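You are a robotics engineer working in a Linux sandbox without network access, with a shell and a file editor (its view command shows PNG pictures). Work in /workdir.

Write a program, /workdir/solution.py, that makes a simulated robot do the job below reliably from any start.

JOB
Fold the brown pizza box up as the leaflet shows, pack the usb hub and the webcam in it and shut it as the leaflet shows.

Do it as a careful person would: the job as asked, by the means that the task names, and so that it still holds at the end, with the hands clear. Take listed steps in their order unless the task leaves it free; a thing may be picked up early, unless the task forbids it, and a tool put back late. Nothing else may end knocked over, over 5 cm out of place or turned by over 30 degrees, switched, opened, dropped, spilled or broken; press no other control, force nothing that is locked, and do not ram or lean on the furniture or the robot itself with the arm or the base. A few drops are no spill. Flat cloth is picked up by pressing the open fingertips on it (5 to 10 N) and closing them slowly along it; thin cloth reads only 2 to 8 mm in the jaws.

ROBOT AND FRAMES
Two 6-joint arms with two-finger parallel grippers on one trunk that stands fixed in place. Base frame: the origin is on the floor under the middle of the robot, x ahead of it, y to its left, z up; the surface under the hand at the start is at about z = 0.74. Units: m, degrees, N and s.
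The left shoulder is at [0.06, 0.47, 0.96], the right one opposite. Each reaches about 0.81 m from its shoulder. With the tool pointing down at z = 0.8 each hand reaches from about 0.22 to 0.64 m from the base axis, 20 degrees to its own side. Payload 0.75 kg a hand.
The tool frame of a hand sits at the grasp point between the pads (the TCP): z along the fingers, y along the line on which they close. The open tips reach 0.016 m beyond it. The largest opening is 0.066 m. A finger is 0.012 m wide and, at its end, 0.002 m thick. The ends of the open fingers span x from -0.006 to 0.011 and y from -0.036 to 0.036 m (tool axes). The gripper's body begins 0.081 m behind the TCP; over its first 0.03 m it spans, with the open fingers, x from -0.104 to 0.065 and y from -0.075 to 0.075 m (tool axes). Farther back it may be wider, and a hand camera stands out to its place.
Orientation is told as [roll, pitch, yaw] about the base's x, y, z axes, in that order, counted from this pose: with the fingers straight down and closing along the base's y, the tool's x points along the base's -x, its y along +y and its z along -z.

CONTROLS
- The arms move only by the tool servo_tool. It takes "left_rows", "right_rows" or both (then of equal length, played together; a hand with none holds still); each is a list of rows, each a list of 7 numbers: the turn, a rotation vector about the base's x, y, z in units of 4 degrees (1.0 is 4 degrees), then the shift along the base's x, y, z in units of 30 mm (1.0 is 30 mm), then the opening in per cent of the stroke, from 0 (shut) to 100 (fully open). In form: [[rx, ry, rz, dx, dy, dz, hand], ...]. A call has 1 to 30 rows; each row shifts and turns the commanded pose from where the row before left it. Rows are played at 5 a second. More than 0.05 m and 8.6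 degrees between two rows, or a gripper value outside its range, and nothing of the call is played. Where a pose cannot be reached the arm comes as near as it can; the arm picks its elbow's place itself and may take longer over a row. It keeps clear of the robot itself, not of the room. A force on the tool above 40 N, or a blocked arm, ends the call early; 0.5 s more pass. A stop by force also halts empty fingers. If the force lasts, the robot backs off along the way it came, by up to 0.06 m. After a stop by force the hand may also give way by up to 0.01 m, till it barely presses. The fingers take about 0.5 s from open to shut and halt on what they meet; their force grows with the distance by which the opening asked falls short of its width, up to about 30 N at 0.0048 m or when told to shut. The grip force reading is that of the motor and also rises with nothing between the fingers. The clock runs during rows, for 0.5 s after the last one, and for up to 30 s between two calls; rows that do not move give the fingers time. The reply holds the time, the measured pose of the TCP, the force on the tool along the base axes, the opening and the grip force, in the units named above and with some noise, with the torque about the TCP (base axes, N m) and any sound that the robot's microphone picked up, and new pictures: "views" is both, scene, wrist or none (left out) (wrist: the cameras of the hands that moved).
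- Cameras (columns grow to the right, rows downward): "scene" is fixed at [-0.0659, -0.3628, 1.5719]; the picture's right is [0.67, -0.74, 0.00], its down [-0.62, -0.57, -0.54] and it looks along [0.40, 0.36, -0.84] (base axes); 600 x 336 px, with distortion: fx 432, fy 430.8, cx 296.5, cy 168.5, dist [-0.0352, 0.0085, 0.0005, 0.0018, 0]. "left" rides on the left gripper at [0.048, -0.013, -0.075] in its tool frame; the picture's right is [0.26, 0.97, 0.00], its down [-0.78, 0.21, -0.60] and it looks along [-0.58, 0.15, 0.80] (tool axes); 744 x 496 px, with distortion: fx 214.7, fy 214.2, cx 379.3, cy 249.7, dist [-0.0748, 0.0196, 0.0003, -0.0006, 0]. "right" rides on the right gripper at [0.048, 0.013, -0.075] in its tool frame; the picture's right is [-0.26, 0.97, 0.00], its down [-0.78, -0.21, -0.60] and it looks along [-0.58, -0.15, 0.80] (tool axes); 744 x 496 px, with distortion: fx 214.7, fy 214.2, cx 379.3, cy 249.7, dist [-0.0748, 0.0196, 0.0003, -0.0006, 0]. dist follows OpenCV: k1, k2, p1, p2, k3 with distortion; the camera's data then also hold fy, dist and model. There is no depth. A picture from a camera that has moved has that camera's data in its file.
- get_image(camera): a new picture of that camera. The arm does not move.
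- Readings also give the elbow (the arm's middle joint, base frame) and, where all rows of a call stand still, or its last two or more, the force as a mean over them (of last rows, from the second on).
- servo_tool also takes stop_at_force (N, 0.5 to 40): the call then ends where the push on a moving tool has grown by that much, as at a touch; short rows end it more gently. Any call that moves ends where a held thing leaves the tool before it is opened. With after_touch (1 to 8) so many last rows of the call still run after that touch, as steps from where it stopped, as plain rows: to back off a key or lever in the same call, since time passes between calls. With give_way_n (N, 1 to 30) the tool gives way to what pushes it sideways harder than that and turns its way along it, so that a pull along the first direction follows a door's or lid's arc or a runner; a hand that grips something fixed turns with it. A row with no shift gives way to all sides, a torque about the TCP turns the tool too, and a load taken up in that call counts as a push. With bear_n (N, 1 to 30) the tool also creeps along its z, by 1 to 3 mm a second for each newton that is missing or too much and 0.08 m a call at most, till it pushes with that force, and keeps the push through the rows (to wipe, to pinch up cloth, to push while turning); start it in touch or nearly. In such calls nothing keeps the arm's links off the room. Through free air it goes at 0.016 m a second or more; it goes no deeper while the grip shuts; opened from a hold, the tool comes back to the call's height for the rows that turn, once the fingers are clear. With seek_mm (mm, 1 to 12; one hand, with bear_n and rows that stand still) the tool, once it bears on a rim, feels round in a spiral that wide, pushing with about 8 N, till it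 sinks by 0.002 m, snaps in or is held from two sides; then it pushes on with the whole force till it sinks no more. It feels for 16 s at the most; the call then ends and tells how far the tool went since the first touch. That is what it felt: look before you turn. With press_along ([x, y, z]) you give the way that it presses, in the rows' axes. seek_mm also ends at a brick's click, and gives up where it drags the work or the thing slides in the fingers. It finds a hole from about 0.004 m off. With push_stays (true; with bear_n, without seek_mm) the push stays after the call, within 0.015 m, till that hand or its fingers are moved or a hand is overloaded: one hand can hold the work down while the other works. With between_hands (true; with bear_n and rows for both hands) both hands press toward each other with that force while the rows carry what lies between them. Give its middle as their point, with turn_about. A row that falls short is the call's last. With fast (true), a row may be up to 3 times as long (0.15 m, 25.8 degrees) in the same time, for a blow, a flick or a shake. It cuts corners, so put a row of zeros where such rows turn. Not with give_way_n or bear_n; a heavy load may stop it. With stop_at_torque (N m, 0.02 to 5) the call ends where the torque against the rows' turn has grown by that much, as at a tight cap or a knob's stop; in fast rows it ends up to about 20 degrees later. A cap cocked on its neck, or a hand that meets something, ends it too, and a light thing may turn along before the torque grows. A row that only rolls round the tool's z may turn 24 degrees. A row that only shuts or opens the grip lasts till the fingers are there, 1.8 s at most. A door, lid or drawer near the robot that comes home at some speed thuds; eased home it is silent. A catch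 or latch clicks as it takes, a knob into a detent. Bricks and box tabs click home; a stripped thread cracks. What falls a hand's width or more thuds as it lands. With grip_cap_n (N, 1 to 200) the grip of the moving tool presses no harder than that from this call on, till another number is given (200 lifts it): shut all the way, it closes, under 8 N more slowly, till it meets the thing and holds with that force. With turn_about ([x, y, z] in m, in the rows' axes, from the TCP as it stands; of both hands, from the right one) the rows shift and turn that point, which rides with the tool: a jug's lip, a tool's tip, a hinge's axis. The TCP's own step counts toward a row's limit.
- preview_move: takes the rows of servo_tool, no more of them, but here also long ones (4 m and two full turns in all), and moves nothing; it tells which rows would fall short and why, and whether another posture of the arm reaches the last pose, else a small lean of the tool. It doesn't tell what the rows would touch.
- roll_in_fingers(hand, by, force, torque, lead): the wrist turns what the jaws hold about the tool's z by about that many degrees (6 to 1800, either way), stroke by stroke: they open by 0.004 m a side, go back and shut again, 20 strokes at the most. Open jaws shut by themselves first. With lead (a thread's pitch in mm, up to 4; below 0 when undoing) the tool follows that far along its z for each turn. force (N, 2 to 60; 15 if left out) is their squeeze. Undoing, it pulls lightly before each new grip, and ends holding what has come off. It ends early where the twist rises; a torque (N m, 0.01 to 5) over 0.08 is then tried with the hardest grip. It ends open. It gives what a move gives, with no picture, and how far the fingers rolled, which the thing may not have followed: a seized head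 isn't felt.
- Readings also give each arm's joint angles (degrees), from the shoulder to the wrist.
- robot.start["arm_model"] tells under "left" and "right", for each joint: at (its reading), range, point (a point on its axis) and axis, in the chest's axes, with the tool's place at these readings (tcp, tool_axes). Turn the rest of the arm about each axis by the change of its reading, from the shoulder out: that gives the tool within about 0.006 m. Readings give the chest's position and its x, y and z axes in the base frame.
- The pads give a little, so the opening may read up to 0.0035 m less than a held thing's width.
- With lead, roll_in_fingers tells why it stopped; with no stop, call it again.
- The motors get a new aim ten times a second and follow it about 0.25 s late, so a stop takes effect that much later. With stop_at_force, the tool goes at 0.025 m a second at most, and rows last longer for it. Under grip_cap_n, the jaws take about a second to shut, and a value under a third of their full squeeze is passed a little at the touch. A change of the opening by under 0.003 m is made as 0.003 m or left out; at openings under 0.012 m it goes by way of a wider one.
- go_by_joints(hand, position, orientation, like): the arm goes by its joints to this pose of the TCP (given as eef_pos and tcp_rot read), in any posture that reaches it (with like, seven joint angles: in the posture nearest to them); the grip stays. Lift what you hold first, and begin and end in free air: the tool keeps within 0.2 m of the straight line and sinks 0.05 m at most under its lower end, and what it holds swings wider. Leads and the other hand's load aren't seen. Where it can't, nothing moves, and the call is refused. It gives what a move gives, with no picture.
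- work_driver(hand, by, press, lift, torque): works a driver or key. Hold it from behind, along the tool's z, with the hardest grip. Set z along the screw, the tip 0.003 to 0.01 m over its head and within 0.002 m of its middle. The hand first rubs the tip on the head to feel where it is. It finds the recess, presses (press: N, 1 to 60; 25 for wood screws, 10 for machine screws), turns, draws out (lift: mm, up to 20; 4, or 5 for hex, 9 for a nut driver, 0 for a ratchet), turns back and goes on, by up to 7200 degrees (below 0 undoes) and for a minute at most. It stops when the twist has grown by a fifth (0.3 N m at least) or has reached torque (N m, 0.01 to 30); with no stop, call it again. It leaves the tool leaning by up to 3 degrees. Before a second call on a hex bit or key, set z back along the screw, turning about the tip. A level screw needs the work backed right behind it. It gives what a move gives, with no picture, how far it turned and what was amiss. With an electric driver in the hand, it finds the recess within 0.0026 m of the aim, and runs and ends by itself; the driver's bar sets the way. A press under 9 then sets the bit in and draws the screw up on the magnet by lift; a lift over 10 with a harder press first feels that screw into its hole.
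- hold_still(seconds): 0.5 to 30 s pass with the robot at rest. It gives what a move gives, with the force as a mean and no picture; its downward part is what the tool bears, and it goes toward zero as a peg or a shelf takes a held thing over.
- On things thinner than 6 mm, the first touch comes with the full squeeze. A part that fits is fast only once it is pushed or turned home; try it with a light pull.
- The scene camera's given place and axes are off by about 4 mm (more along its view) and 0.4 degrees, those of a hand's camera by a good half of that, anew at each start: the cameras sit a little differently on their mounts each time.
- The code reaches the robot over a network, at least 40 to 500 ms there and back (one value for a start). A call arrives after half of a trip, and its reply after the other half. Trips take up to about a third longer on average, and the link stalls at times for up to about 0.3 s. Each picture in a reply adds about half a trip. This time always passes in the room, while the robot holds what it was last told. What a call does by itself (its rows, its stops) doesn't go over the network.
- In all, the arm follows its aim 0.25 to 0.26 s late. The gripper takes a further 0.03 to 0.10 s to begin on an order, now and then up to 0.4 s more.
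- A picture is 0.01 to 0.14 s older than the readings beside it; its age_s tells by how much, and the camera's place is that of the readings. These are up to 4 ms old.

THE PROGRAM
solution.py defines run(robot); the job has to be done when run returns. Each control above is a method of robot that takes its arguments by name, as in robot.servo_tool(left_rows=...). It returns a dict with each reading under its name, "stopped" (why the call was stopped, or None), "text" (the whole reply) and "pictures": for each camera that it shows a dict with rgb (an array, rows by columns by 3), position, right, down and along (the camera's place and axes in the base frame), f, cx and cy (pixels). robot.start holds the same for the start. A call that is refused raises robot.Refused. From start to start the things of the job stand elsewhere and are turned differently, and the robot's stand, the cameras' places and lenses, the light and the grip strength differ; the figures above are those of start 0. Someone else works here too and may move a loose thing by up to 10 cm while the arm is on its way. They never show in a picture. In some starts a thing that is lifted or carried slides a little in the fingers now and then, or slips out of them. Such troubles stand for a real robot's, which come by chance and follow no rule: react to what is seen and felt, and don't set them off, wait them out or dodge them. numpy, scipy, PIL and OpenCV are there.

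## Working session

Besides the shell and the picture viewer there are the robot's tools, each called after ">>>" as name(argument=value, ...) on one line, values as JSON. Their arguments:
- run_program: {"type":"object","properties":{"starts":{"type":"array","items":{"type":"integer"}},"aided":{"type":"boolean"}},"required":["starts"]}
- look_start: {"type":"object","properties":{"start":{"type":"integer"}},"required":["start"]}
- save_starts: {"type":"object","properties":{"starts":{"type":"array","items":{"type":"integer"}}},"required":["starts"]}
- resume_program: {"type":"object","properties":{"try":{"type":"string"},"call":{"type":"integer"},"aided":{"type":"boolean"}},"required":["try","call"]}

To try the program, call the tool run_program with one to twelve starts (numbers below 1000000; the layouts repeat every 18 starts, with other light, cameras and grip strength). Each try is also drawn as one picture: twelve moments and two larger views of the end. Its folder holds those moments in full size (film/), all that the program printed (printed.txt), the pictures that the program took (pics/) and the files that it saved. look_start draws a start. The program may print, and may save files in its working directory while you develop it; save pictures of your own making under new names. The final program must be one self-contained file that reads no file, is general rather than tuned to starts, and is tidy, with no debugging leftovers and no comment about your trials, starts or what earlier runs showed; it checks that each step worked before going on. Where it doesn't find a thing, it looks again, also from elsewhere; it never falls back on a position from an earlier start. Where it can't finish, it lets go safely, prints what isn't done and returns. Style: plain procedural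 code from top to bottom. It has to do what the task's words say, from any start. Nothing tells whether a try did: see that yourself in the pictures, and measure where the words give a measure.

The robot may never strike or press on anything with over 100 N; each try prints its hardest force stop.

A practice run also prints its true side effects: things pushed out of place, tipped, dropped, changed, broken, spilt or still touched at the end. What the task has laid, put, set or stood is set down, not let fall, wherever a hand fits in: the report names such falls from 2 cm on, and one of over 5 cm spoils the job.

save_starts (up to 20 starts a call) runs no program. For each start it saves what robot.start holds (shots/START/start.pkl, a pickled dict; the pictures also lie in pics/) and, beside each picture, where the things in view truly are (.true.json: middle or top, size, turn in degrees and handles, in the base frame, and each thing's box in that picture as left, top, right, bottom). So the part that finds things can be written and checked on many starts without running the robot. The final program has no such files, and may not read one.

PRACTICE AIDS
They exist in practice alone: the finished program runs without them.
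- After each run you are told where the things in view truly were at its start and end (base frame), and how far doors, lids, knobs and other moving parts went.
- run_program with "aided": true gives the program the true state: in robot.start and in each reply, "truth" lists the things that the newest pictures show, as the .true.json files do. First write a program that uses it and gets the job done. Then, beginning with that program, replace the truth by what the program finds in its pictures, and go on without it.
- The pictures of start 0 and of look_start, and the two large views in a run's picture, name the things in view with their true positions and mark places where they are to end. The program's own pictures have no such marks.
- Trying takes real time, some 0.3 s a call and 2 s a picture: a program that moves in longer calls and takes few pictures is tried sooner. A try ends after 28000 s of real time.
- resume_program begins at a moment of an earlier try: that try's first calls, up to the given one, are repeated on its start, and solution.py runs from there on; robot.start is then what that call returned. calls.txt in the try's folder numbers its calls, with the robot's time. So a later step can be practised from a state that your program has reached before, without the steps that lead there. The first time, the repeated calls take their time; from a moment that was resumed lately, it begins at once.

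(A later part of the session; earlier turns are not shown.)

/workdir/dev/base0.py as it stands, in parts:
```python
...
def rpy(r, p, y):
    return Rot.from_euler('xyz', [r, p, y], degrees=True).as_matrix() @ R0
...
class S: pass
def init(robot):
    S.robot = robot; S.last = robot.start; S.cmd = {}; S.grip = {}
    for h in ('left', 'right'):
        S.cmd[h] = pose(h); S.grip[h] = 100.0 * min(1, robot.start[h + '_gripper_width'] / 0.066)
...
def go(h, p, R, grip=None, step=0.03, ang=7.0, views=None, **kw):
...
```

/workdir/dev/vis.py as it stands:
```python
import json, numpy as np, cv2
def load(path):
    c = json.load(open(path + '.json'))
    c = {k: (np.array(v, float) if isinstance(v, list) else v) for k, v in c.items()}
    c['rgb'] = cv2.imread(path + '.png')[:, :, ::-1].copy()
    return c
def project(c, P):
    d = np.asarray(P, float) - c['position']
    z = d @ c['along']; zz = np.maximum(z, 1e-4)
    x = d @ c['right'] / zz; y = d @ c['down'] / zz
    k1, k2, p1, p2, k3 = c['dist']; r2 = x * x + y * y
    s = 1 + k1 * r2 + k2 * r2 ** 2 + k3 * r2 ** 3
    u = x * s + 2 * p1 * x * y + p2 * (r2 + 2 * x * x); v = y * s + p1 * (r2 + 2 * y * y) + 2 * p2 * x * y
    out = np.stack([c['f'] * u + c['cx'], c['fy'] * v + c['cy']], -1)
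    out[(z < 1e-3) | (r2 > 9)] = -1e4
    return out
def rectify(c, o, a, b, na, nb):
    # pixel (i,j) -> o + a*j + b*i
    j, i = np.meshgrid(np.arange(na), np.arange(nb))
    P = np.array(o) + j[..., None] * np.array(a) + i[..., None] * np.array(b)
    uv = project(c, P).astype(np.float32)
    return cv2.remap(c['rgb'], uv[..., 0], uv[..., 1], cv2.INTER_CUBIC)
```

View /workdir/my/a.png

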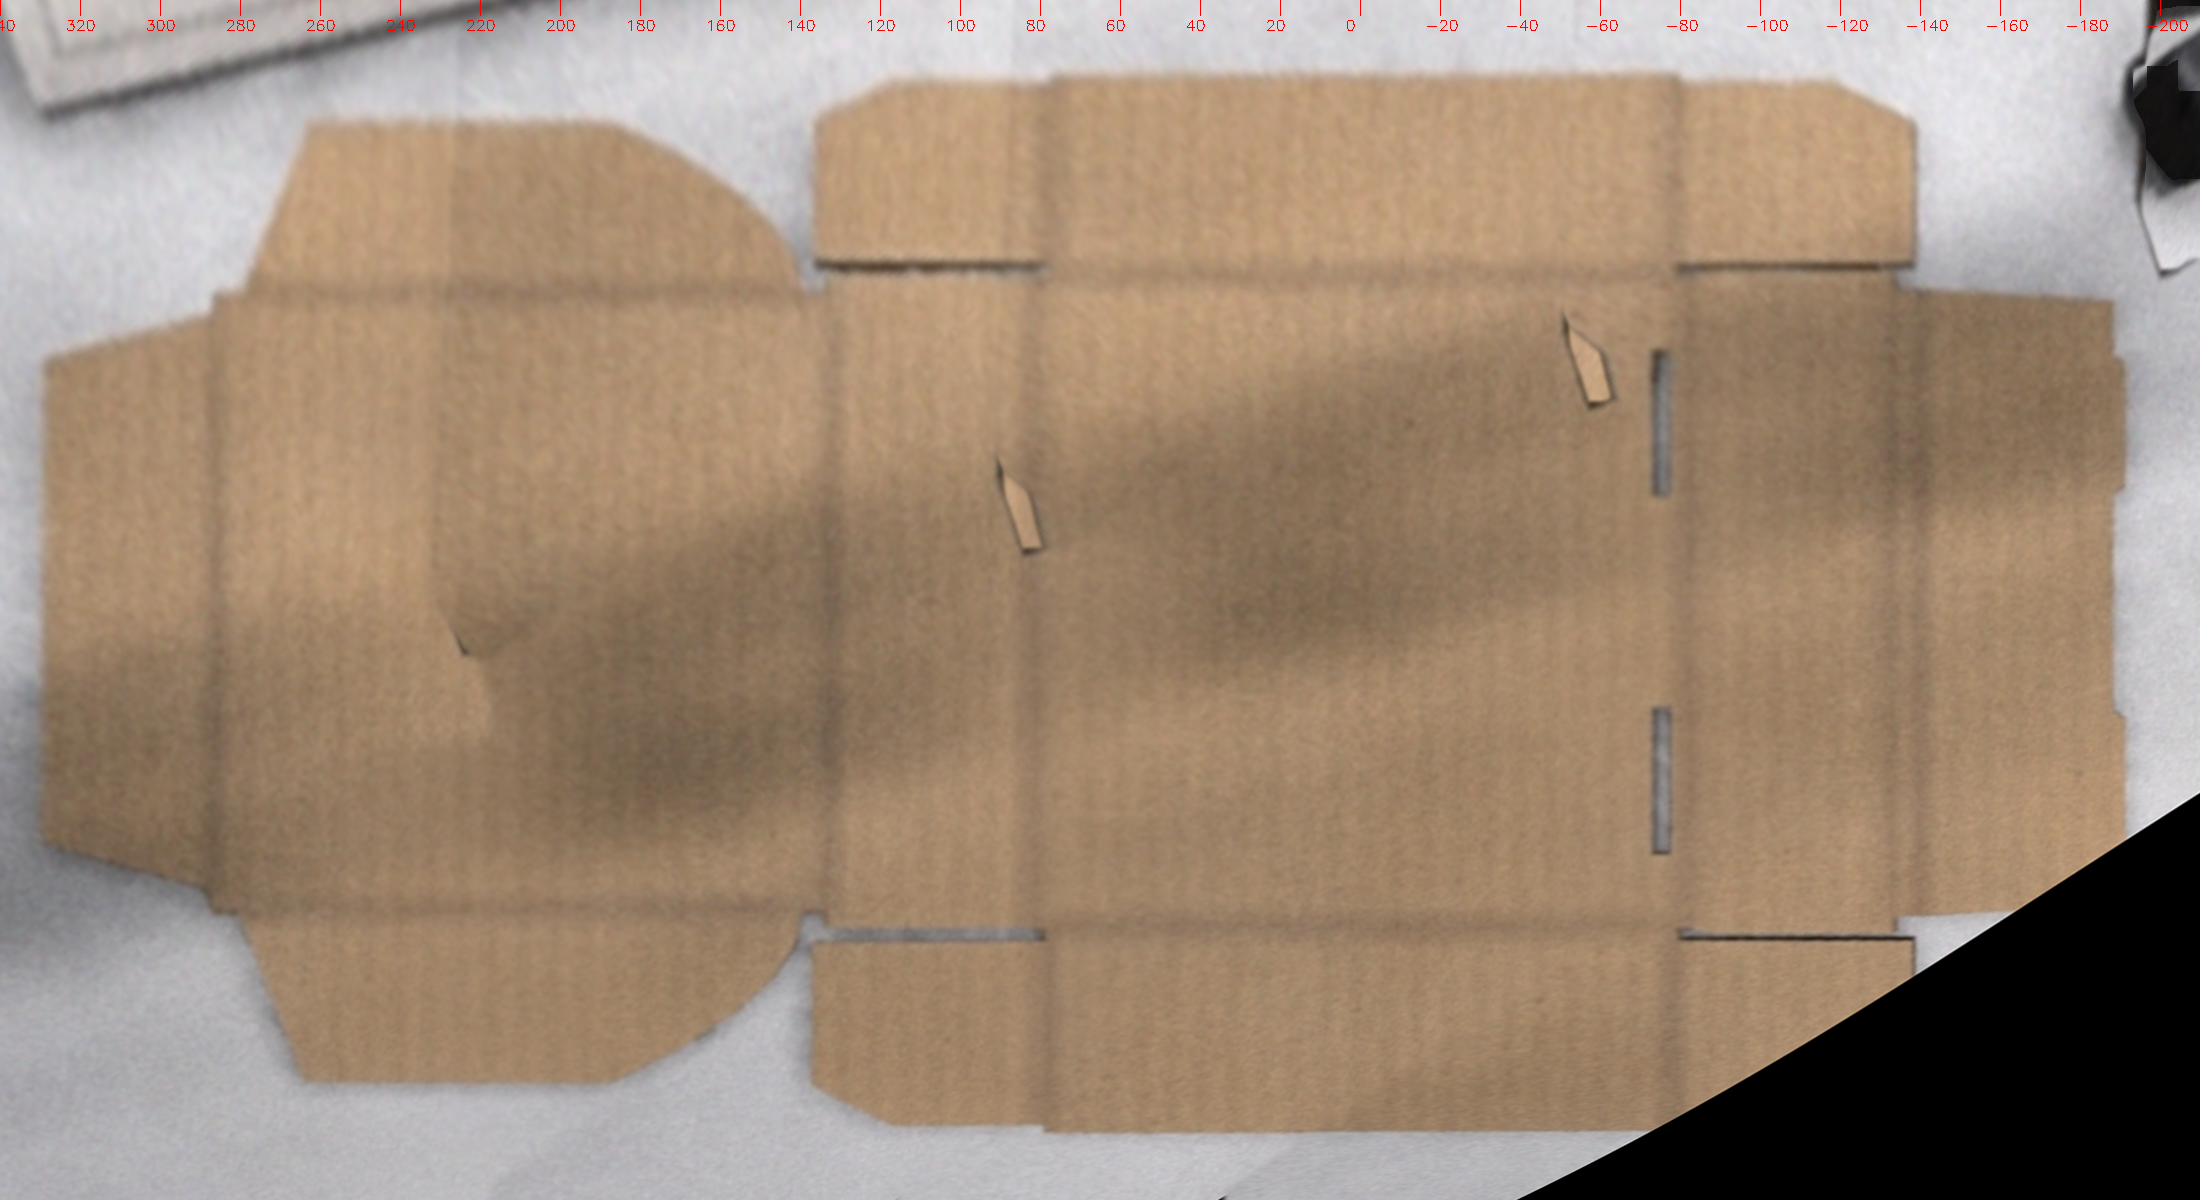

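```bash
cd /workdir
cat > dev/model.py <<'EOF'
import math
import numpy as np
import cv2
from scipy.spatial.transform import Rotation as Rot

TABLE = 0.74
CARD = 0.003


def mirrored(half):
    return half + [(-x, y) for x, y in half[::-1]]


def make_panels():
    """Panel: parent, a point of its crease, the crease's axis and its outline, in mm on the flat blank."""
    panels = {'base': (None, (0, 0), (1, 0), mirrored([(81.5, -81.5), (81.5, 81.5)]))}
    panels['front'] = ('base', (0, -81.5), (-1, 0), mirrored([(82, -133.5), (82, -81.5)]))
    panels['top'] = ('front', (0, -132.6), (-1, 0), mirrored([(78.5, -139.3), (78.5, -133.5)]))
    panels['inner'] = ('top', (0, -139.3), (-1, 0),
                       mirrored([(27, -188), (28.5, -191), (60, -191), (61.5, -188), (75, -188), (78.5, -139.3)]))
    panels['back'] = ('base', (0, 81.5), (1, 0), mirrored([(82, 81.5), (82, 133.5)]))
    panels['lid'] = ('back', (0, 132.6), (1, 0), mirrored([(77.3, 133.5), (77.3, 286.2)]))
    panels['flap'] = ('lid', (0, 286.2), (1, 0), mirrored([(72, 286.2), (60.5, 328.5)]))
    for tag, s in (('+', 1), ('-', -1)):
        def flip(points):
            return [(s * x, y) for x, y in points][::s]
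        panels['side' + tag] = ('base', (81.5 * s, 0), (0, -s), flip([(81.5, -78.3), (132.5, -78.3), (132.5, 78.3), (81.5, 78.3)]))
        panels['fear' + tag] = ('side' + tag, (0, -78.1), (-1, 0),
                                flip([(84.7, -138.3), (120, -138.3), (130.5, -119), (130.5, -78.3), (84.7, -78.3)]))
        panels['bear' + tag] = ('side' + tag, (0, 78.1), (1, 0),
                                flip([(84.7, 78.3), (130.5, 78.3), (130.5, 117.5), (120.5, 136.5), (84.7, 136.5)]))
        panels['wing' + tag] = ('lid', (77 * s, 0), (0, -s),
                                flip([(77.3, 139.3), (80, 139.5), (94, 146), (107.5, 161), (120, 187), (120, 263.5), (77.3, 280)]))
    return panels


PANELS = make_panels()
NAMES = list(PANELS)
HINGES = NAMES[1:]
SLOTS = [[(x0, -77.6), (x0, -73), (x1, -73), (x1, -77.6)] for x0, x1 in ((26.3, 62.7), (-62.7, -26.3))]


def flat_labels():
    """A map of the flat blank in half millimetres that holds each panel's index, else -1."""
    labels = np.full((1100, 600), -1, np.int32)
    shapes = [(i, PANELS[n][3]) for i, n in enumerate(NAMES)] + [(-1, s) for s in SLOTS]
    for i, outline in shapes:
        cv2.fillPoly(labels, [np.round((np.array(outline) + (150, 200)) * 2).astype(np.int32)], i)
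    return labels


LABELS = flat_labels()


def label_at(xy):
    col = np.clip(np.round(xy[..., 0] * 2000 + 300), 0, 599).astype(int)
    row = np.clip(np.round(xy[..., 1] * 2000 + 400), 0, 1099).astype(int)
    return LABELS[row, col]


def edge_samples(step=5.0):
    """Points along all outlines: panel, place, direction, and the panel across the crease (or -1)."""
    rows = []
    shapes = [(i, PANELS[n][3]) for i, n in enumerate(NAMES)] + [(0, s if s[0][0] < s[2][0] else s[::-1]) for s in SLOTS]
    for i, outline in shapes:
        for a, b in zip(np.array(outline, float), np.roll(np.array(outline, float), -1, 0)):
            length = np.linalg.norm(b - a)
            if length < 8:
                continue
            n = max(1, int((length - 4) / step))
            for t in 2 + (np.arange(n) + 0.5) / n * (length - 4):
                rows.append([i, *(a + (b - a) * t / length) / 1000, *(b - a) / length])
    rows = np.array(rows)
    panel, place, along = rows[:, 0].astype(int), rows[:, 1:3], rows[:, 3:5]
    across = label_at(place + 0.001 * np.c_[along[:, 1], -along[:, 0]])
    joined = [k >= 0 and (PANELS[NAMES[k]][0] == NAMES[i] or PANELS[NAMES[i]][0] == NAMES[k]) for i, k in zip(panel, across)]
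    return panel, place, along, np.where(joined, across, -1)


E_PANEL, E_PLACE, E_ALONG, E_ACROSS = edge_samples()


def turn(axis, degrees):
    axis = np.asarray(axis, float)
    return Rot.from_rotvec(axis / np.linalg.norm(axis) * math.radians(degrees)).as_matrix()


def panel_frames(box, angles):
    """For each panel the turn and shift that take its flat mid-plane to its place in the base frame."""
    frames = {'base': (turn((0, 0, 1), box[2]), np.array([box[0], box[1], TABLE + CARD / 2]))}
    for name in HINGES:
        parent, point, axis, _ = PANELS[name]
        R, p = frames[parent]
        fold = turn((*axis, 0), angles[name])
        point = np.array([*point, 0]) / 1000
        frames[name] = (R @ fold, p + R @ (point - fold @ point))
    return np.array([frames[n][0] for n in NAMES]), np.array([frames[n][1] for n in NAMES])


def cast(frames, origin, rays):
    """The first panel that each ray meets, and after how many ray lengths."""
    Rs, ps = frames
    o = np.einsum('kji,kj->ki', Rs, origin - ps)
    d = np.einsum('kji,nj->kni', Rs, rays)
    t = -o[:, 2:3] / np.where(np.abs(d[..., 2]) < 1e-9, 1e-9, d[..., 2])
    hit = (label_at(o[:, None, :2] + t[..., None] * d[..., :2]) == np.arange(len(Rs))[:, None]) & (t > 0)
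    t = np.where(hit, t, np.inf)
    return np.where(hit.any(0), t.argmin(0), -1), t.min(0)


def project(cam, points):
    d = np.asarray(points, float) - cam['position']
    z = d @ cam['along']
    x, y = d @ cam['right'] / np.maximum(z, 1e-4), d @ cam['down'] / np.maximum(z, 1e-4)
    k1, k2, p1, p2, k3 = cam['dist']
    r2 = np.minimum(x * x + y * y, 9)
    s = 1 + r2 * (k1 + r2 * (k2 + r2 * k3))
    u = x * s + 2 * p1 * x * y + p2 * (r2 + 2 * x * x)
    v = y * s + 2 * p2 * x * y + p1 * (r2 + 2 * y * y)
    uv = np.stack([cam['f'] * u + cam['cx'], cam['fy'] * v + cam['cy']], -1)
    return np.where(((z < 0.005) | (r2 >= 9))[..., None], -1e4, uv)


def rays_of(cam, uv):
    K = np.array([[cam['f'], 0, cam['cx']], [0, cam['fy'], cam['cy']], [0, 0, 1.0]])
    xy = cv2.undistortPointsIter(np.asarray(uv, float).reshape(-1, 1, 2), K, np.asarray(cam['dist'], float), None, None,
                                 (cv2.TERM_CRITERIA_COUNT, 12, 0)).reshape(-1, 2)
    return xy[:, :1] * cam['right'] + xy[:, 1:] * cam['down'] + cam['along']


def moved(cam, error, about):
    """The camera after a small turn (error[:3], rad) about a point and a shift (error[3:])."""
    R = Rot.from_rotvec(error[:3]).as_matrix()
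    out = dict(cam, position=about + error[3:] + R @ (cam['position'] - about))
    for key in ('right', 'down', 'along'):
        out[key] = R @ cam[key]
    return out
EOF
python3 -c "
import sys; sys.path.insert(0,'dev')
import vis
from model import *
print(len(E_PANEL),(E_ACROSS>=0).sum())
# orientation check + colour statistics
for n in NAMES:
    P=np.array(PANELS[n][3],float); print(n,round(0.5*np.sum(P[:,0]*np.roll(P[:,1],-1)-P[:,1]*np.roll(P[:,0],-1))),end='; ')
import pickle,json
print()
for s in range(18):
    d=pickle.load(open(f'shots/{s}/start.pkl','rb'))
    b=[t for t in json.load(open(f'shots/{s}/pics/000_scene.true.json'))['things']+json.load(open(f'shots/{s}/pics/000_left.true.json'))['things'] if t['name']=='brown pizza box'][0]
    fr=panel_frames([*b['centre'][:2],b['yaw']],dict.fromkeys(HINGES,0))
    out=[]
    for c in ('scene','left','right'):
        cam=d['pictures'][c]; h,w=cam['rgb'].shape[:2]
        v,u=np.mgrid[0:h:4,0:w:4]; uv=np.c_[u.ravel(),v.ravel()]
        R=rays_of(cam,uv); k,t=cast(fr,cam['position'],R); px=cam['rgb'][uv[:,1],uv[:,0]].astype(float)
        P=cam['position']+R*((0.74-cam['position'][2])/R[:,2:3]); near=(np.linalg.norm(P[:,:2]-b['centre'][:2],axis=1)<0.22)&(k<0)
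        card=px[(k>=0)&(px[:,0]>65)]; tab=px[near&(px[:,0]>80)]
        out.append((np.median(card,0).astype(int).tolist() if len(card) else None,np.median(tab,0).astype(int).tolist() if len(tab) else None,int(cam['f'])))
    print(s,out)
"
```

```text
1033 664
base 26569; front 8528; top 911; inner 7673; back 8528; lid 23607; flap 5605; side+ 7987; fear+ 2647; bear+ 2571; wing+ 4982; side- 7987; fear- 2647; bear- 2571; wing- 4982; 
0 [([117, 94, 69], [136, 131, 121], 432), ([116, 93, 69], [132, 126, 121], 214), ([96, 78, 57], [114, 109, 102], 214)]
1 [([110, 89, 67], [132, 127, 122], 378), ([119, 105, 85], [141, 148, 153], 214), ([139, 114, 87], [171, 167, 163], 214)]
2 [([100, 87, 69], [127, 131, 133], 405), ([129, 112, 89], [152, 155, 158], 214), ([118, 99, 78], [137, 138, 140], 214)]
3 [([110, 92, 69], [132, 132, 127], 388), ([121, 105, 81], [139, 144, 144], 214), ([129, 110, 81], [144, 147, 143], 214)]
4 [([93, 73, 55], [121, 113, 109], 432), ([121, 103, 79], [150, 153, 150], 214), ([131, 111, 87], [153, 154, 155], 214)]
5 [([101, 86, 66], [127, 129, 127], 379), ([115, 99, 76], [128, 129, 127], 214), ([136, 121, 95], [153, 151, 148], 214)]
6 [([113, 97, 74], [143, 146, 145], 287), ([124, 106, 79], [157, 161, 155], 214), ([129, 116, 93], [158, 170, 175], 214)]
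7 [([107, 88, 66], [138, 136, 131], 390), ([120, 100, 73], [139, 139, 130], 214), ([124, 105, 78], [149, 151, 145], 214)]
8 [([108, 85, 66], [159, 149, 142], 403), ([151, 113, 82], [193, 171, 159], 214), ([122, 104, 81], [134, 136, 137], 214)]
9 [([137, 105, 75], [161, 148, 136], 408), ([140, 116, 85], [164, 162, 155], 214), ([136, 113, 84], [152, 151, 146], 214)]
10 [([117, 100, 83], [148, 151, 156], 432), ([125, 107, 88], [151, 155, 164], 214), ([110, 95, 78], [144, 148, 155], 214)]
11 [([117, 98, 76], [155, 154, 149], 334), ([120, 101, 74], [151, 152, 145], 214), ([137, 113, 82], [155, 152, 145], 214)]
12 [([94, 77, 58], [120, 118, 115], 432), ([117, 98, 74], [132, 132, 129], 214), ([132, 104, 78], [149, 138, 131], 214)]
13 [([129, 106, 81], [150, 147, 143], 432), ([127, 103, 77], [148, 143, 138], 214), ([119, 99, 75], [124, 105, 84], 214)]
14 [([117, 98, 74], [142, 140, 138], 344), ([121, 103, 77], [144, 146, 141], 214), ([109, 96, 74], [114, 120, 118], 214)]
15 [([121, 103, 77], [158, 161, 156], 293), ([109, 90, 67], [148, 146, 141], 214), ([104, 86, 63], [128, 127, 121], 214)]
16 [([103, 87, 69], [130, 130, 132], 432), ([123, 101, 80], [146, 144, 147], 214), ([120, 102, 81], [145, 147, 150], 214)]
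17 [([102, 85, 65], [118, 118, 116], 318), ([110, 91, 69], [122, 120, 118], 214), ([154, 130, 101], [187, 189, 188], 214)]
```

```bash
cd /workdir; cat > dev/see.py <<'EOF'


class World:
    """What is believed of the box, and how far each camera truly is from where it is read."""
    box = np.zeros(3)
    angles = dict.fromkeys(HINGES, 0.0)
    error = {name: np.zeros(6) for name in ('left', 'right', 'scene')}
    white = {}


def descends(name, hinge):
    return name == hinge or (name != 'base' and descends(PANELS[name][0], hinge))


CARRIES = np.array([[descends(n, h) for h in HINGES] for n in NAMES])


def learn_white(name, cam):
    """The colour of the table in this camera, from the commonest bright tint on the table's plane."""
    h, w = cam['rgb'].shape[:2]
    v, u = np.mgrid[2:h:5, 2:w:5].reshape(2, -1)
    rays = rays_of(cam, np.c_[u, v])
    spot = cam['position'] + rays * ((TABLE - cam['position'][2]) / np.minimum(rays[:, 2:], -1e-3))
    colour = cv2.blur(cam['rgb'], (5, 5))[v, u].astype(float) + 1
    keep = (spot[:, 0] > 0.15) & (spot[:, 0] < 0.65) & (np.abs(spot[:, 1] - 0.1) < 0.5)
    colour = colour[keep]
    colour = colour[colour[:, 2] >= np.percentile(colour[:, 2], 85)]
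    World.white[name] = np.median(colour / colour[:, 1:2], 0)


def prepare(name, cam, about):
    """Adds to a picture its maps: how brown and how light each pixel is."""
    rgb = cv2.GaussianBlur(cam['rgb'].astype(np.float32), (0, 0), 0.8) / World.white[name].astype(np.float32)
    return dict(cam, name=name, about=np.array(about, float), balanced=rgb, tint=rgb[..., 0] - rgb[..., 2], light=rgb.mean(2))


def cardness(tint, light):
    """+1 on card, -1 on bright grey, 0 where it is too dark to tell."""
    return np.clip((tint / (light + 2) - 0.2) / 0.12, -1, 1) * np.clip((light - 38) / 14, 0, 1)


def sample(image, uv):
    flat = uv.reshape(-1, uv.shape[-2], 2).astype(np.float32)
    out = cv2.remap(image, flat[..., 0], flat[..., 1], cv2.INTER_LINEAR, borderMode=cv2.BORDER_CONSTANT, borderValue=0)
    return out.reshape(uv.shape[:-1] + image.shape[2:])


def true_camera(view):
    return moved(view, World.error[view['name']], view['about'])


def table_map(view, image, height=TABLE, step=0.004):
    """An image laid onto a level plane; rows run along x from 0, columns along y from -0.5."""
    x, y = np.mgrid[0:0.8:step, -0.5:0.75:step]
    return sample(image, project(true_camera(view), np.stack([x, y, np.full_like(x, height)], -1)))


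def find_blank(views):
    """Slides and turns the blank's outline over the brown on the table; gives the share that fits."""
    step, half = 0.004, 90
    seen = np.clip(sum(table_map(v, cardness(v['tint'], v['light']), TABLE + CARD) for v in views), -1, 1)
    seen = cv2.copyMakeBorder(seen, half, half, half, half, cv2.BORDER_CONSTANT, value=0)
    grid = np.moveaxis(np.mgrid[-half:half + 1, -half:half + 1], 0, -1) * step
    best = (-1, None)
    for yaw in range(-180, 180, 3):
        inside = (label_at(grid @ turn((0, 0, 1), yaw)[:2, :2]) >= 0).astype(np.float32)
        shape = 2 * inside - cv2.dilate(inside, np.ones((9, 9)))
        score = cv2.matchTemplate(seen, shape, cv2.TM_CCORR) / np.abs(shape).sum()
        i, j = np.unravel_index(score.argmax(), score.shape)
        if score[i, j] > best[0]:
            best = (score[i, j], np.array([i * step, j * step - 0.5, yaw]))
    World.box = best[1]
    World.angles = dict.fromkeys(HINGES, 0.0)
    return best[0]


def visible_edges(cam, frames):
    """The model's edge points that this camera sees: panel, place, pixel, outward normal and kind.

    Kind 0 stands against something else than card, 1 against card, and 2 is a crease that is nearly flat."""
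    Rs, ps = frames
    R, eye = Rs[E_PANEL], cam['position']
    mid = ps[E_PANEL] + np.einsum('nij,nj->ni', R[:, :, :2], E_PLACE)
    along = np.einsum('nij,nj->ni', R[:, :, :2], E_ALONG)
    face = R[:, :, 2] * np.sign(np.einsum('ni,ni->n', R[:, :, 2], eye - mid))[:, None]
    out = np.cross(along, R[:, :, 2])
    sight = (eye - mid) / np.linalg.norm(eye - mid, axis=1)[:, None]
    crease = E_ACROSS >= 0
    shows_cut = (np.einsum('ni,ni->n', out, sight) > 0) & ~crease
    point = mid + face * np.where(shows_cut, -CARD / 2, CARD / 2)[:, None]
    uv = project(cam, point)
    tangent = project(cam, point + 0.001 * along) - uv
    size = np.linalg.norm(tangent, axis=1)
    normal = np.c_[tangent[:, 1], -tangent[:, 0]] / np.maximum(size, 1e-6)[:, None]
    normal *= np.sign(np.einsum('ni,ni->n', normal, project(cam, point + 0.001 * out) - uv) + 1e-12)[:, None]
    h, w = cam['rgb'].shape[:2]
    ok = (uv[:, 0] > 4) & (uv[:, 0] < w - 5) & (uv[:, 1] > 4) & (uv[:, 1] < h - 5) & (size > 0.15)
    index = np.flatnonzero(ok)
    if len(index) == 0:
        return index, point[index], uv[index], normal[index], index
    first, reach = cast(frames, eye, mid[index] - 0.0015 * out[index] - eye)
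    shown = (first == E_PANEL[index]) | ((1 - reach) * np.linalg.norm(mid[index] - eye, axis=1) < 0.0025)
    beyond, _ = cast(frames, eye, rays_of(cam, uv[index] + 3 * normal[index]))
    bend = np.einsum('ni,ni->n', R[index, :, 2], Rs[E_ACROSS[index], :, 2])
    kind = np.where(beyond < 0, 0, np.where(crease[index] & (bend > 0.95), 2, 1))
    twice = crease[index] & (beyond == E_ACROSS[index]) & (E_ACROSS[index] > E_PANEL[index])
    keep = shown & ~twice
    index = index[keep]
    return E_PANEL[index], point[index], uv[index], normal[index], kind[keep]


def edge_strength(view, uv, normal, kind, reach):
    """How much the picture looks like each edge, at each whole pixel along its normal."""
    offsets = np.arange(-reach - 4, reach + 5)
    tangent = np.c_[-normal[:, 1], normal[:, 0]]
    spots = uv[:, None, None] + normal[:, None, None] * offsets[:, None] + tangent[:, None, None] * np.array([-2, 0, 2])[:, None, None]
    tint, light = sample(view['tint'], spots).mean(1), sample(view['light'], spots).mean(1)
    n = 2 * reach + 1

    def at(a, shift):
        return a[:, 4 + shift:4 + shift + n]
    card = cardness(tint, light)
    inner, outer = (at(card, -3) + at(card, -4)) / 2, np.minimum(at(card, 2), np.minimum(at(card, 3), at(card, 4)))
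    against_table = (at(tint, -1) - at(tint, 1)) / (0.2 * at(light, -3) + 4) * np.clip(inner * 2, 0, 1) * np.clip(-outer * 2, 0, 1)
    both = np.clip(2 * np.minimum(at(card, -3), at(card, 3)), 0, 1)
    against_card = np.abs(at(light, -1) - at(light, 1)) / (0.1 * at(light, 0) + 3) * both
    line = (np.minimum(at(light, -4), at(light, 4)) - at(light, 0)) / (0.08 * at(light, 0) + 2) * both
    return np.choose(kind[:, None], [against_table, against_card, line])


def match_edges(view, frames, reach):
    """For each visible edge point, how far along its normal the picture has that edge, and how surely."""
    panel, point, uv, normal, kind = visible_edges(true_camera(view), frames)
    if len(panel) == 0:
        return panel, point, uv, normal, np.zeros(0), np.zeros(0)
    strength = edge_strength(view, uv, normal, kind, reach + 1)
    offsets = np.arange(-reach, reach + 1)
    peaks = (strength[:, 1:-1] >= strength[:, :-2]) & (strength[:, 1:-1] >= strength[:, 2:])
    best = (np.minimum(strength[:, 1:-1], 1) * peaks * (1 - 0.5 * np.abs(offsets) / reach)).argmax(1)
    rows = np.arange(len(best))
    a, b, c = strength[rows, best], strength[rows, best + 1], strength[rows, best + 2]
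    offset = offsets[best] + np.clip(0.5 * (a - c) / np.minimum(a - 2 * b + c, -1e-6), -0.5, 0.5)
    sure = np.clip((b - 0.25) / 0.4, 0, 1) * peaks[rows, best] * np.choose(kind, [1.0, 0.5 * (reach <= 8), 0.3 * (reach <= 4)])
    return panel, point, uv, normal, offset, sure


def hinge_lines(frames):
    Rs, ps = frames
    axes = np.array([Rs[NAMES.index(h)] @ (*PANELS[h][2], 0) for h in HINGES])
    points = np.array([ps[NAMES.index(h)] + Rs[NAMES.index(h)] @ (*PANELS[h][1], 0) / 1000 for h in HINGES])
    return axes, points


def fit(views, box_sd, hinge_sd, camera_sd, reaches=(24, 16, 10, 6, 4, 3, 3)):
    """Moves the box, its hinges and the cameras till the model's edges lie on those of the pictures.

    Each may move by about its given spread: box_sd (m, degrees), hinge_sd {hinge: degrees} and
    camera_sd {camera: (degrees, m)}. Gives the number of edge points that agree at the end."""
    cameras = sorted({v['name'] for v in views})
    spread = np.r_[box_sd[0], box_sd[0], box_sd[1], [hinge_sd.get(h, 0) for h in HINGES],
                   np.ravel([[math.radians(camera_sd[c][0])] * 3 + [camera_sd[c][1]] * 3 for c in cameras])]
    first = 3 + len(HINGES)
    prior = np.r_[World.box, [World.angles[h] for h in HINGES], np.ravel([World.error[c] for c in cameras])]
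    x = np.zeros(len(prior))
    agree = 0
    for reach in reaches:
        frames = panel_frames(World.box, World.angles)
        axes, pivots = hinge_lines(frames)
        blocks = []
        for view in views:
            panel, point, uv, normal, offset, sure = match_edges(view, frames, reach)
            cam = true_camera(view)
            pull = np.stack([np.einsum('ni,ni->n', project(cam, point + 1e-4 * e) - uv, normal) / 1e-4 for e in np.eye(3)], 1)
            J = np.zeros((len(panel), len(x)))
            J[:, :2] = pull[:, :2]
            J[:, 2] = np.radians(np.cross(point - (*World.box[:2], 0), pull)[:, 2])
            J[:, 3:first] = np.radians(np.einsum('nhi,hi->nh', np.cross(point[:, None] - pivots, pull[:, None]), axes)) * CARRIES[panel]
            k = first + 6 * cameras.index(view['name'])
            J[:, k:k + 3] = -np.cross(point - view['about'], pull)
            J[:, k + 3:k + 6] = -pull
            blocks.append((J * spread, offset, sure))
        J, offset, sure = (np.concatenate(b) for b in zip(*blocks))
        change = np.zeros(len(x))
        for scale in (reach, reach / 2, reach / 4, max(reach / 6, 0.7)):
            weight = sure / (1 + ((offset - J @ change) / scale) ** 2) ** 2 / (2 + reach / 2) ** 2
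            change = np.linalg.solve(J.T @ (J * weight[:, None]) + np.eye(len(x)), J.T @ (weight * offset) - x)
        agree = float(np.sum(sure * (np.abs(offset - J @ change) < 1.5)))
        x += change
        state = prior + x * spread
        World.box = state[:3]
        World.angles = dict(zip(HINGES, state[3:first]))
        for i, c in enumerate(cameras):
            World.error[c] = state[first + 6 * i:first + 6 * i + 6]
    return agree
EOF
cat > dev/dbg.py <<'EOF'


def overlay(view, scale=2, gain=1.4):
    im = cv2.resize(np.clip(view['rgb'][:, :, ::-1] * gain, 0, 255).astype(np.uint8), None, fx=scale, fy=scale, interpolation=cv2.INTER_CUBIC)
    panel, point, uv, normal, offset, sure = match_edges(view, panel_frames(World.box, World.angles), 3)
    for p, o, s in zip(uv, offset, sure):
        col = (0, 255, 0) if s > 0.1 and abs(o) < 1.5 else (0, 0, 255)
        cv2.circle(im, tuple(np.round(((p + 0.5) * scale - 0.5) * 4).astype(int)), 4, col, -1, shift=2)
    return im
EOF
cat > dev/lib.py <<'EOF'
import os
_d = os.path.dirname(os.path.abspath(__file__))
for _f in ('model.py', 'see.py', 'dbg.py'):
    exec(compile(open(os.path.join(_d, _f)).read(), _f, 'exec'))
import json, glob, pickle, time
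from vis import load
np.set_printoptions(suppress=True, linewidth=200)
def truth(s):
    seen = {}
    for f in glob.glob(f'/workdir/shots/{s}/pics/*.true.json'):
        for t in json.load(open(f))['things']: seen[t['name']] = t
    return seen
EOF
cat > dev/test_flat.py <<'EOF'
from lib import *
for s in range(18):
    d=pickle.load(open(f'shots/{s}/start.pkl','rb')); b=truth(s)['brown pizza box']
    views={}
    for c in ('scene','left','right'):
        World.error[c]=np.zeros(6); learn_white(c,d['pictures'][c])
        views[c]=prepare(c,d['pictures'][c],d.get(c+'_eef_pos',d['pictures'][c]['position']))
    t=time.time(); sc=find_blank([views['scene']]); t1=time.time()-t
    n=fit([views['scene']],(0.01,3),{},{'scene':(0.0,0.0)},(8,5,3,3))
    e=World.box-[*b['centre'][:2],b['yaw']]
    World.box=np.array([*b['centre'][:2],b['yaw']])
    t=time.time(); out=[]
    for c in ('left','right'):
        m=fit([views[c]],(0.0,0.0),{},{c:(3,0.005)},(30,24,16,10,6,4,3,3)); out.append((int(m),np.degrees(World.error[c][:3]).round(1),(World.error[c][3:]*1000).round(1)))
    print(s,round(float(sc),2),int(n),(e*[1000,1000,1]).round(1),*out[0],*out[1],round(t1,2),round(time.time()-t,2))
    if s==4: cv2.imwrite('my/a.png',overlay(views['left']))
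EOF
python3 dev/test_flat.py
```

```text
0 0.94 355 [-0.2  0.9  0.4] 335 [0.3 1.7 0.1] [0.7 3.4 1.1] 87 [-2.9 -2.6  4.5] [ 1.7 -1.  -0.6] 0.39 0.14
1 0.68 287 [-3.6 -0.6  0.2] 304 [-0.7 -0.5 -2.5] [-2.6 -2.5  3.1] 195 [ 0.5  1.  -0.7] [-1.  -0.3  1.1] 0.4 0.23
2 0.85 287 [-3.5 -7.   0. ] 203 [ 1.9 -2.   0.9] [0.8 0.6 2.6] 122 [-3.   0.2 -0.7] [-1.5 -4.9  0.8] 0.59 0.13
3 0.49 267 [ 4.6  1.9 -0.1] 339 [-1.1 -0.9 -3.9] [-0.8 -3.8 -3.2] 241 [-1.1 -3.7 -1.3] [ 3.5  3.4 -1.8] 0.42 0.2
4 0.56 298 [ 8.3 -1.   0.1] 302 [-4.3  0.6  4.6] [-3.4 -6.3  2.5] 139 [ 1.7  1.4 -1.1] [-2.2 -1.1 -0. ] 0.43 0.15
5 0.53 259 [ 0.8  2.1 -0.2] 353 [ 2.1 -3.1  0.3] [ 0.5 -0.6 -0.3] 94 [ 0.1 -1.9 -1.7] [ 1.4  2.8 -1.5] 0.39 0.17
6 0.38 185 [-4.2  2.7  0.8] 209 [ 0.2 -3.5 -2.9] [ 1.8 -4.7  3.6] 100 [ 0.1 -1.4 -0.8] [ 1.  1. -0.] 0.45 0.11
7 0.73 278 [4.8 0.7 0.6] 228 [1.  1.4 0.4] [-0.5  1.2 -1.9] 152 [ 0.7  1.1 -2.2] [-1.7 -2.5  2. ] 0.44 0.14
8 0.33 217 [-0.2 -5.3  0.3] 319 [-0.2  0.5  0.2] [ 1.6 -0.  -0.8] 164 [-2.3 -1.4 -0.9] [ 0.8 -2.  -0.2] 0.44 0.16
9 0.91 359 [-0.8 -5.5  0.9] 277 [-2.7  0.5 -0.2] [-3.3 -1.1  1.9] 181 [-0.5  0.5  1.9] [-2.  -1.2  1.2] 0.4 0.18
10 0.72 258 [ 2.3  2.7 -0.1] 279 [-2.9  3.1  2.3] [-2.6  0.5  3.7] 100 [-1.8  0.5 -1.2] [-0.6 -2.7  0.6] 0.43 0.13
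11 0.56 235 [-0.9  3.8 -0.2] 320 [-2.   0.2  0.2] [-3.6 -3.   0.3] 152 [ 1.   0.6 -4.4] [-0.4 -0.9  0.5] 0.56 0.16
12 0.56 264 [ 2.9 -2.3 -0.4] 328 [ 0.7 -0.3  1. ] [ 0.3  2.1 -4.2] 199 [ 1.9  0.9 -2. ] [-0.7  3.   0.6] 0.42 0.16
13 0.95 378 [3.6 4.7 0.7] 324 [-1.  -1.7 -3.1] [-1.4 -4.3  2.1] 210 [ 3.3  1.5 -6.2] [-1.2  1.7  1.2] 0.46 0.16
14 0.7 272 [-3.2 -5.4  0.3] 314 [-0.1 -1.9  3.5] [-1.5 -3.9  2.7] 165 [ 3.   1.8 -4.2] [-1.6 -1.8  0.5] 0.46 0.23
15 0.74 248 [11.2  7.3 -0.7] 247 [ 1.  -0.6 -0.9] [1.5 2.1 1.7] 248 [ 0.6 -1.8  5.1] [0.4 1.  0.9] 0.42 0.16
16 0.61 275 [5.6 0.5 0.5] 299 [0.3 1.8 3.2] [0.5 3.4 1.7] 161 [0.8 0.9 3.8] [-0.9  2.2 -1.2] 0.47 0.17
17 0.73 279 [-7.9  3.6 -0.1] 269 [-1.7 -2.6  2.1] [ 2.6 -4.6 -3.3] 160 [-2.8 -4.1  0.5] [ 2.2  0.8 -0.8] 0.42 0.18
```

View /workdir/my/a.png

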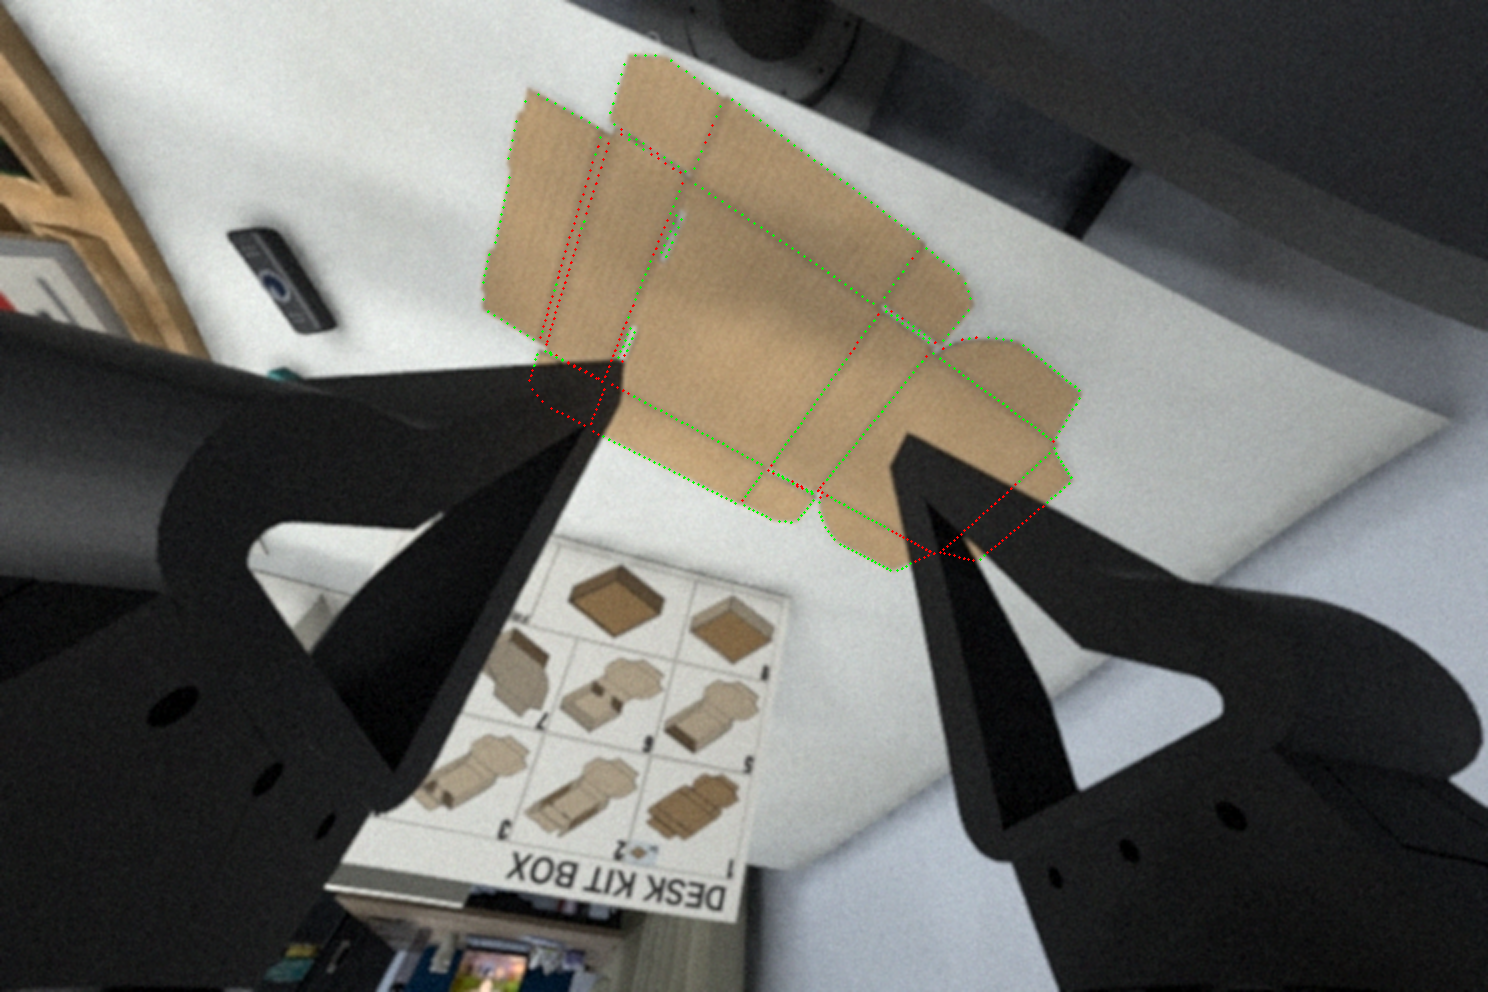

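```bash
cd /workdir; cat > dev/arm.py <<'EOF'

DOWN = np.diag([-1.0, 1.0, -1.0])
JOINTS = [0, 1, 3, 4, 5, 6]


def from_angles(roll, pitch, yaw):
    return Rot.from_euler('xyz', [roll, pitch, yaw], degrees=True).as_matrix() @ DOWN


def rotvec(R):
    return Rot.from_matrix(R).as_rotvec()


def spin(axis, radians):
    x, y, z = axis
    K = np.array([[0, -z, y], [z, 0, -x], [-y, x, 0]])
    return np.eye(3) + math.sin(radians) * K + (1 - math.cos(radians)) * K @ K


class Arm:
    """The chain of one arm in the base frame; joint angles are in radians."""

    def __init__(self, start, hand):
        model, chest = start['arm_model'][hand], np.array(start['chest position'])
        axes = np.array(start['chest axes'], float)
        self.zero = np.radians(model['at'])[JOINTS]
        self.limits = np.radians(model['range'])[JOINTS]
        self.points = np.array(model['point'])[JOINTS] @ axes + chest
        self.axes = np.array(model['axis'])[JOINTS] @ axes
        self.axes /= np.linalg.norm(self.axes, axis=1)[:, None]
        self.tcp = np.array(model['tcp']) @ axes + chest
        self.tool = Rot.from_matrix((np.array(model['tool_axes']) @ axes).T).as_matrix()

    def forward(self, q):
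        """The TCP, the tool's axes, the Jacobian and the joints' places."""
        R, p, axes, points = np.eye(3), np.zeros(3), [], []
        for axis, point, angle in zip(self.axes, self.points, q - self.zero):
            axes.append(R @ axis)
            points.append(p + R @ point)
            R = R @ spin(axis, angle)
            p = points[-1] - R @ point
        tcp = p + R @ self.tcp
        axes, points = np.array(axes), np.array(points)
        return tcp, R @ self.tool, np.r_[np.cross(axes, tcp - points).T, axes.T], points

    def solve(self, p, R, q):
        """Joint angles near q for this pose, and how far (m) they miss it."""
        for _ in range(40):
            at, axes, J, _ = self.forward(q)
            miss = np.r_[p - at, 0.2 * rotvec(R @ axes.T)]
            if np.linalg.norm(miss) < 5e-5:
                break
            J = J * np.array([1, 1, 1, 0.2, 0.2, 0.2])[:, None]
            step = np.linalg.solve(J.T @ J + 1e-5 * np.eye(6), J.T @ miss)
            q = np.clip(q + step * min(1, 0.4 / np.abs(step).max()), self.limits[:, 0], self.limits[:, 1])
        return q, np.linalg.norm(miss)
EOF
sed -i "s/('model.py', 'see.py', 'dbg.py')/('model.py', 'see.py', 'arm.py', 'dbg.py')/" dev/lib.py
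cat > dev/t2.py <<'EOF'
def run(robot):
    init(robot)
    log = []
    def rec(h, tag):
        r = S.last
        log.append(dict(h=h, tag=tag, cmd=S.cmd[h], r=r))
    go('right', (0.3, -0.35, 1.0), rpy(0, 0, 0))
    go('left', (0.33, 0.25, 0.9), rpy(0, 0, 0))
    L = [((0.33,0.25,0.84),(0,0,0)), ((0.36,0.1,0.84),(0,0,0)), ((0.36,0.1,0.84),(-40,0,0)), ((0.33,0.2,0.84),(0,0,-50)), ((0.33,0.2,0.84),(0,0,-100)),
         ((0.33,0.15,0.83),(0,-40,-90)), ((0.33,0.15,0.83),(0,-60,-90)), ((0.36,0.1,0.83),(0,-30,-30)), ((0.40,0.1,0.84),(0,25,0)), ((0.33,0.25,0.84),(0,0,0)),
         ((0.33,0.2,0.84),(0,0,50)), ((0.33,0.15,0.84),(0,0,90)), ((0.33,0.15,0.84),(0,35,90)), ((0.33,0.25,0.84),(0,0,0)), ((0.33,0.25,0.84),(30,0,0))]
    for p, a in L:
        go('left', p, rpy(*a), views='wrist', step=0.02); rec('left', 'cal')
    go('left', (0.3, 0.45, 1.0), rpy(0, 0, 0))
    Rr = [((0.33,-0.05,0.86),(0,0,0)), ((0.33,0.02,0.84),(20,0,0)), ((0.33,0.1,0.84),(45,0,0)), ((0.33,0.0,0.84),(0,-15,50)), ((0.33,0.05,0.84),(0,-30,90)),
          ((0.33,0.1,0.84),(0,-55,90)), ((0.36,0.05,0.84),(0,-35,45)), ((0.33,-0.05,0.86),(0,0,0)), ((0.33,0.0,0.85),(0,15,-50)), ((0.33,0.05,0.85),(0,40,-90)), ((0.33,-0.05,0.86),(0,0,0))]
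    for p, a in Rr:
        go('right', p, rpy(*a), views='wrist', step=0.02); rec('right', 'cal')
    # right hand nearly level, seen by the left camera
    base = rpy(0, -75, 90)
    go('right', (0.30, 0.03, 0.86), base)
    go('left', (0.36, 0.1, 0.99), rpy(0, 0, 0) , step=0.02)
    for k, (a, g) in enumerate(((0, 100), (0, 0), (-45, 0), (-90, 0), (-90, 100))):
        go('right', (0.30, 0.03, 0.86), base @ Rot.from_euler('z', a, degrees=True).as_matrix(), grip=g)
        S.last = robot.servo_tool(left_rows=[[0]*6+[100]]*3, right_rows=[[0]*6+[g]]*3, views='both'); rec('right', 'shape')
    pickle.dump(dict(start=robot.start, log=log), open('log.pkl', 'wb'))
EOF
cat dev/base0.py dev/t2.py > solution.py
```

```text
(no output)
```

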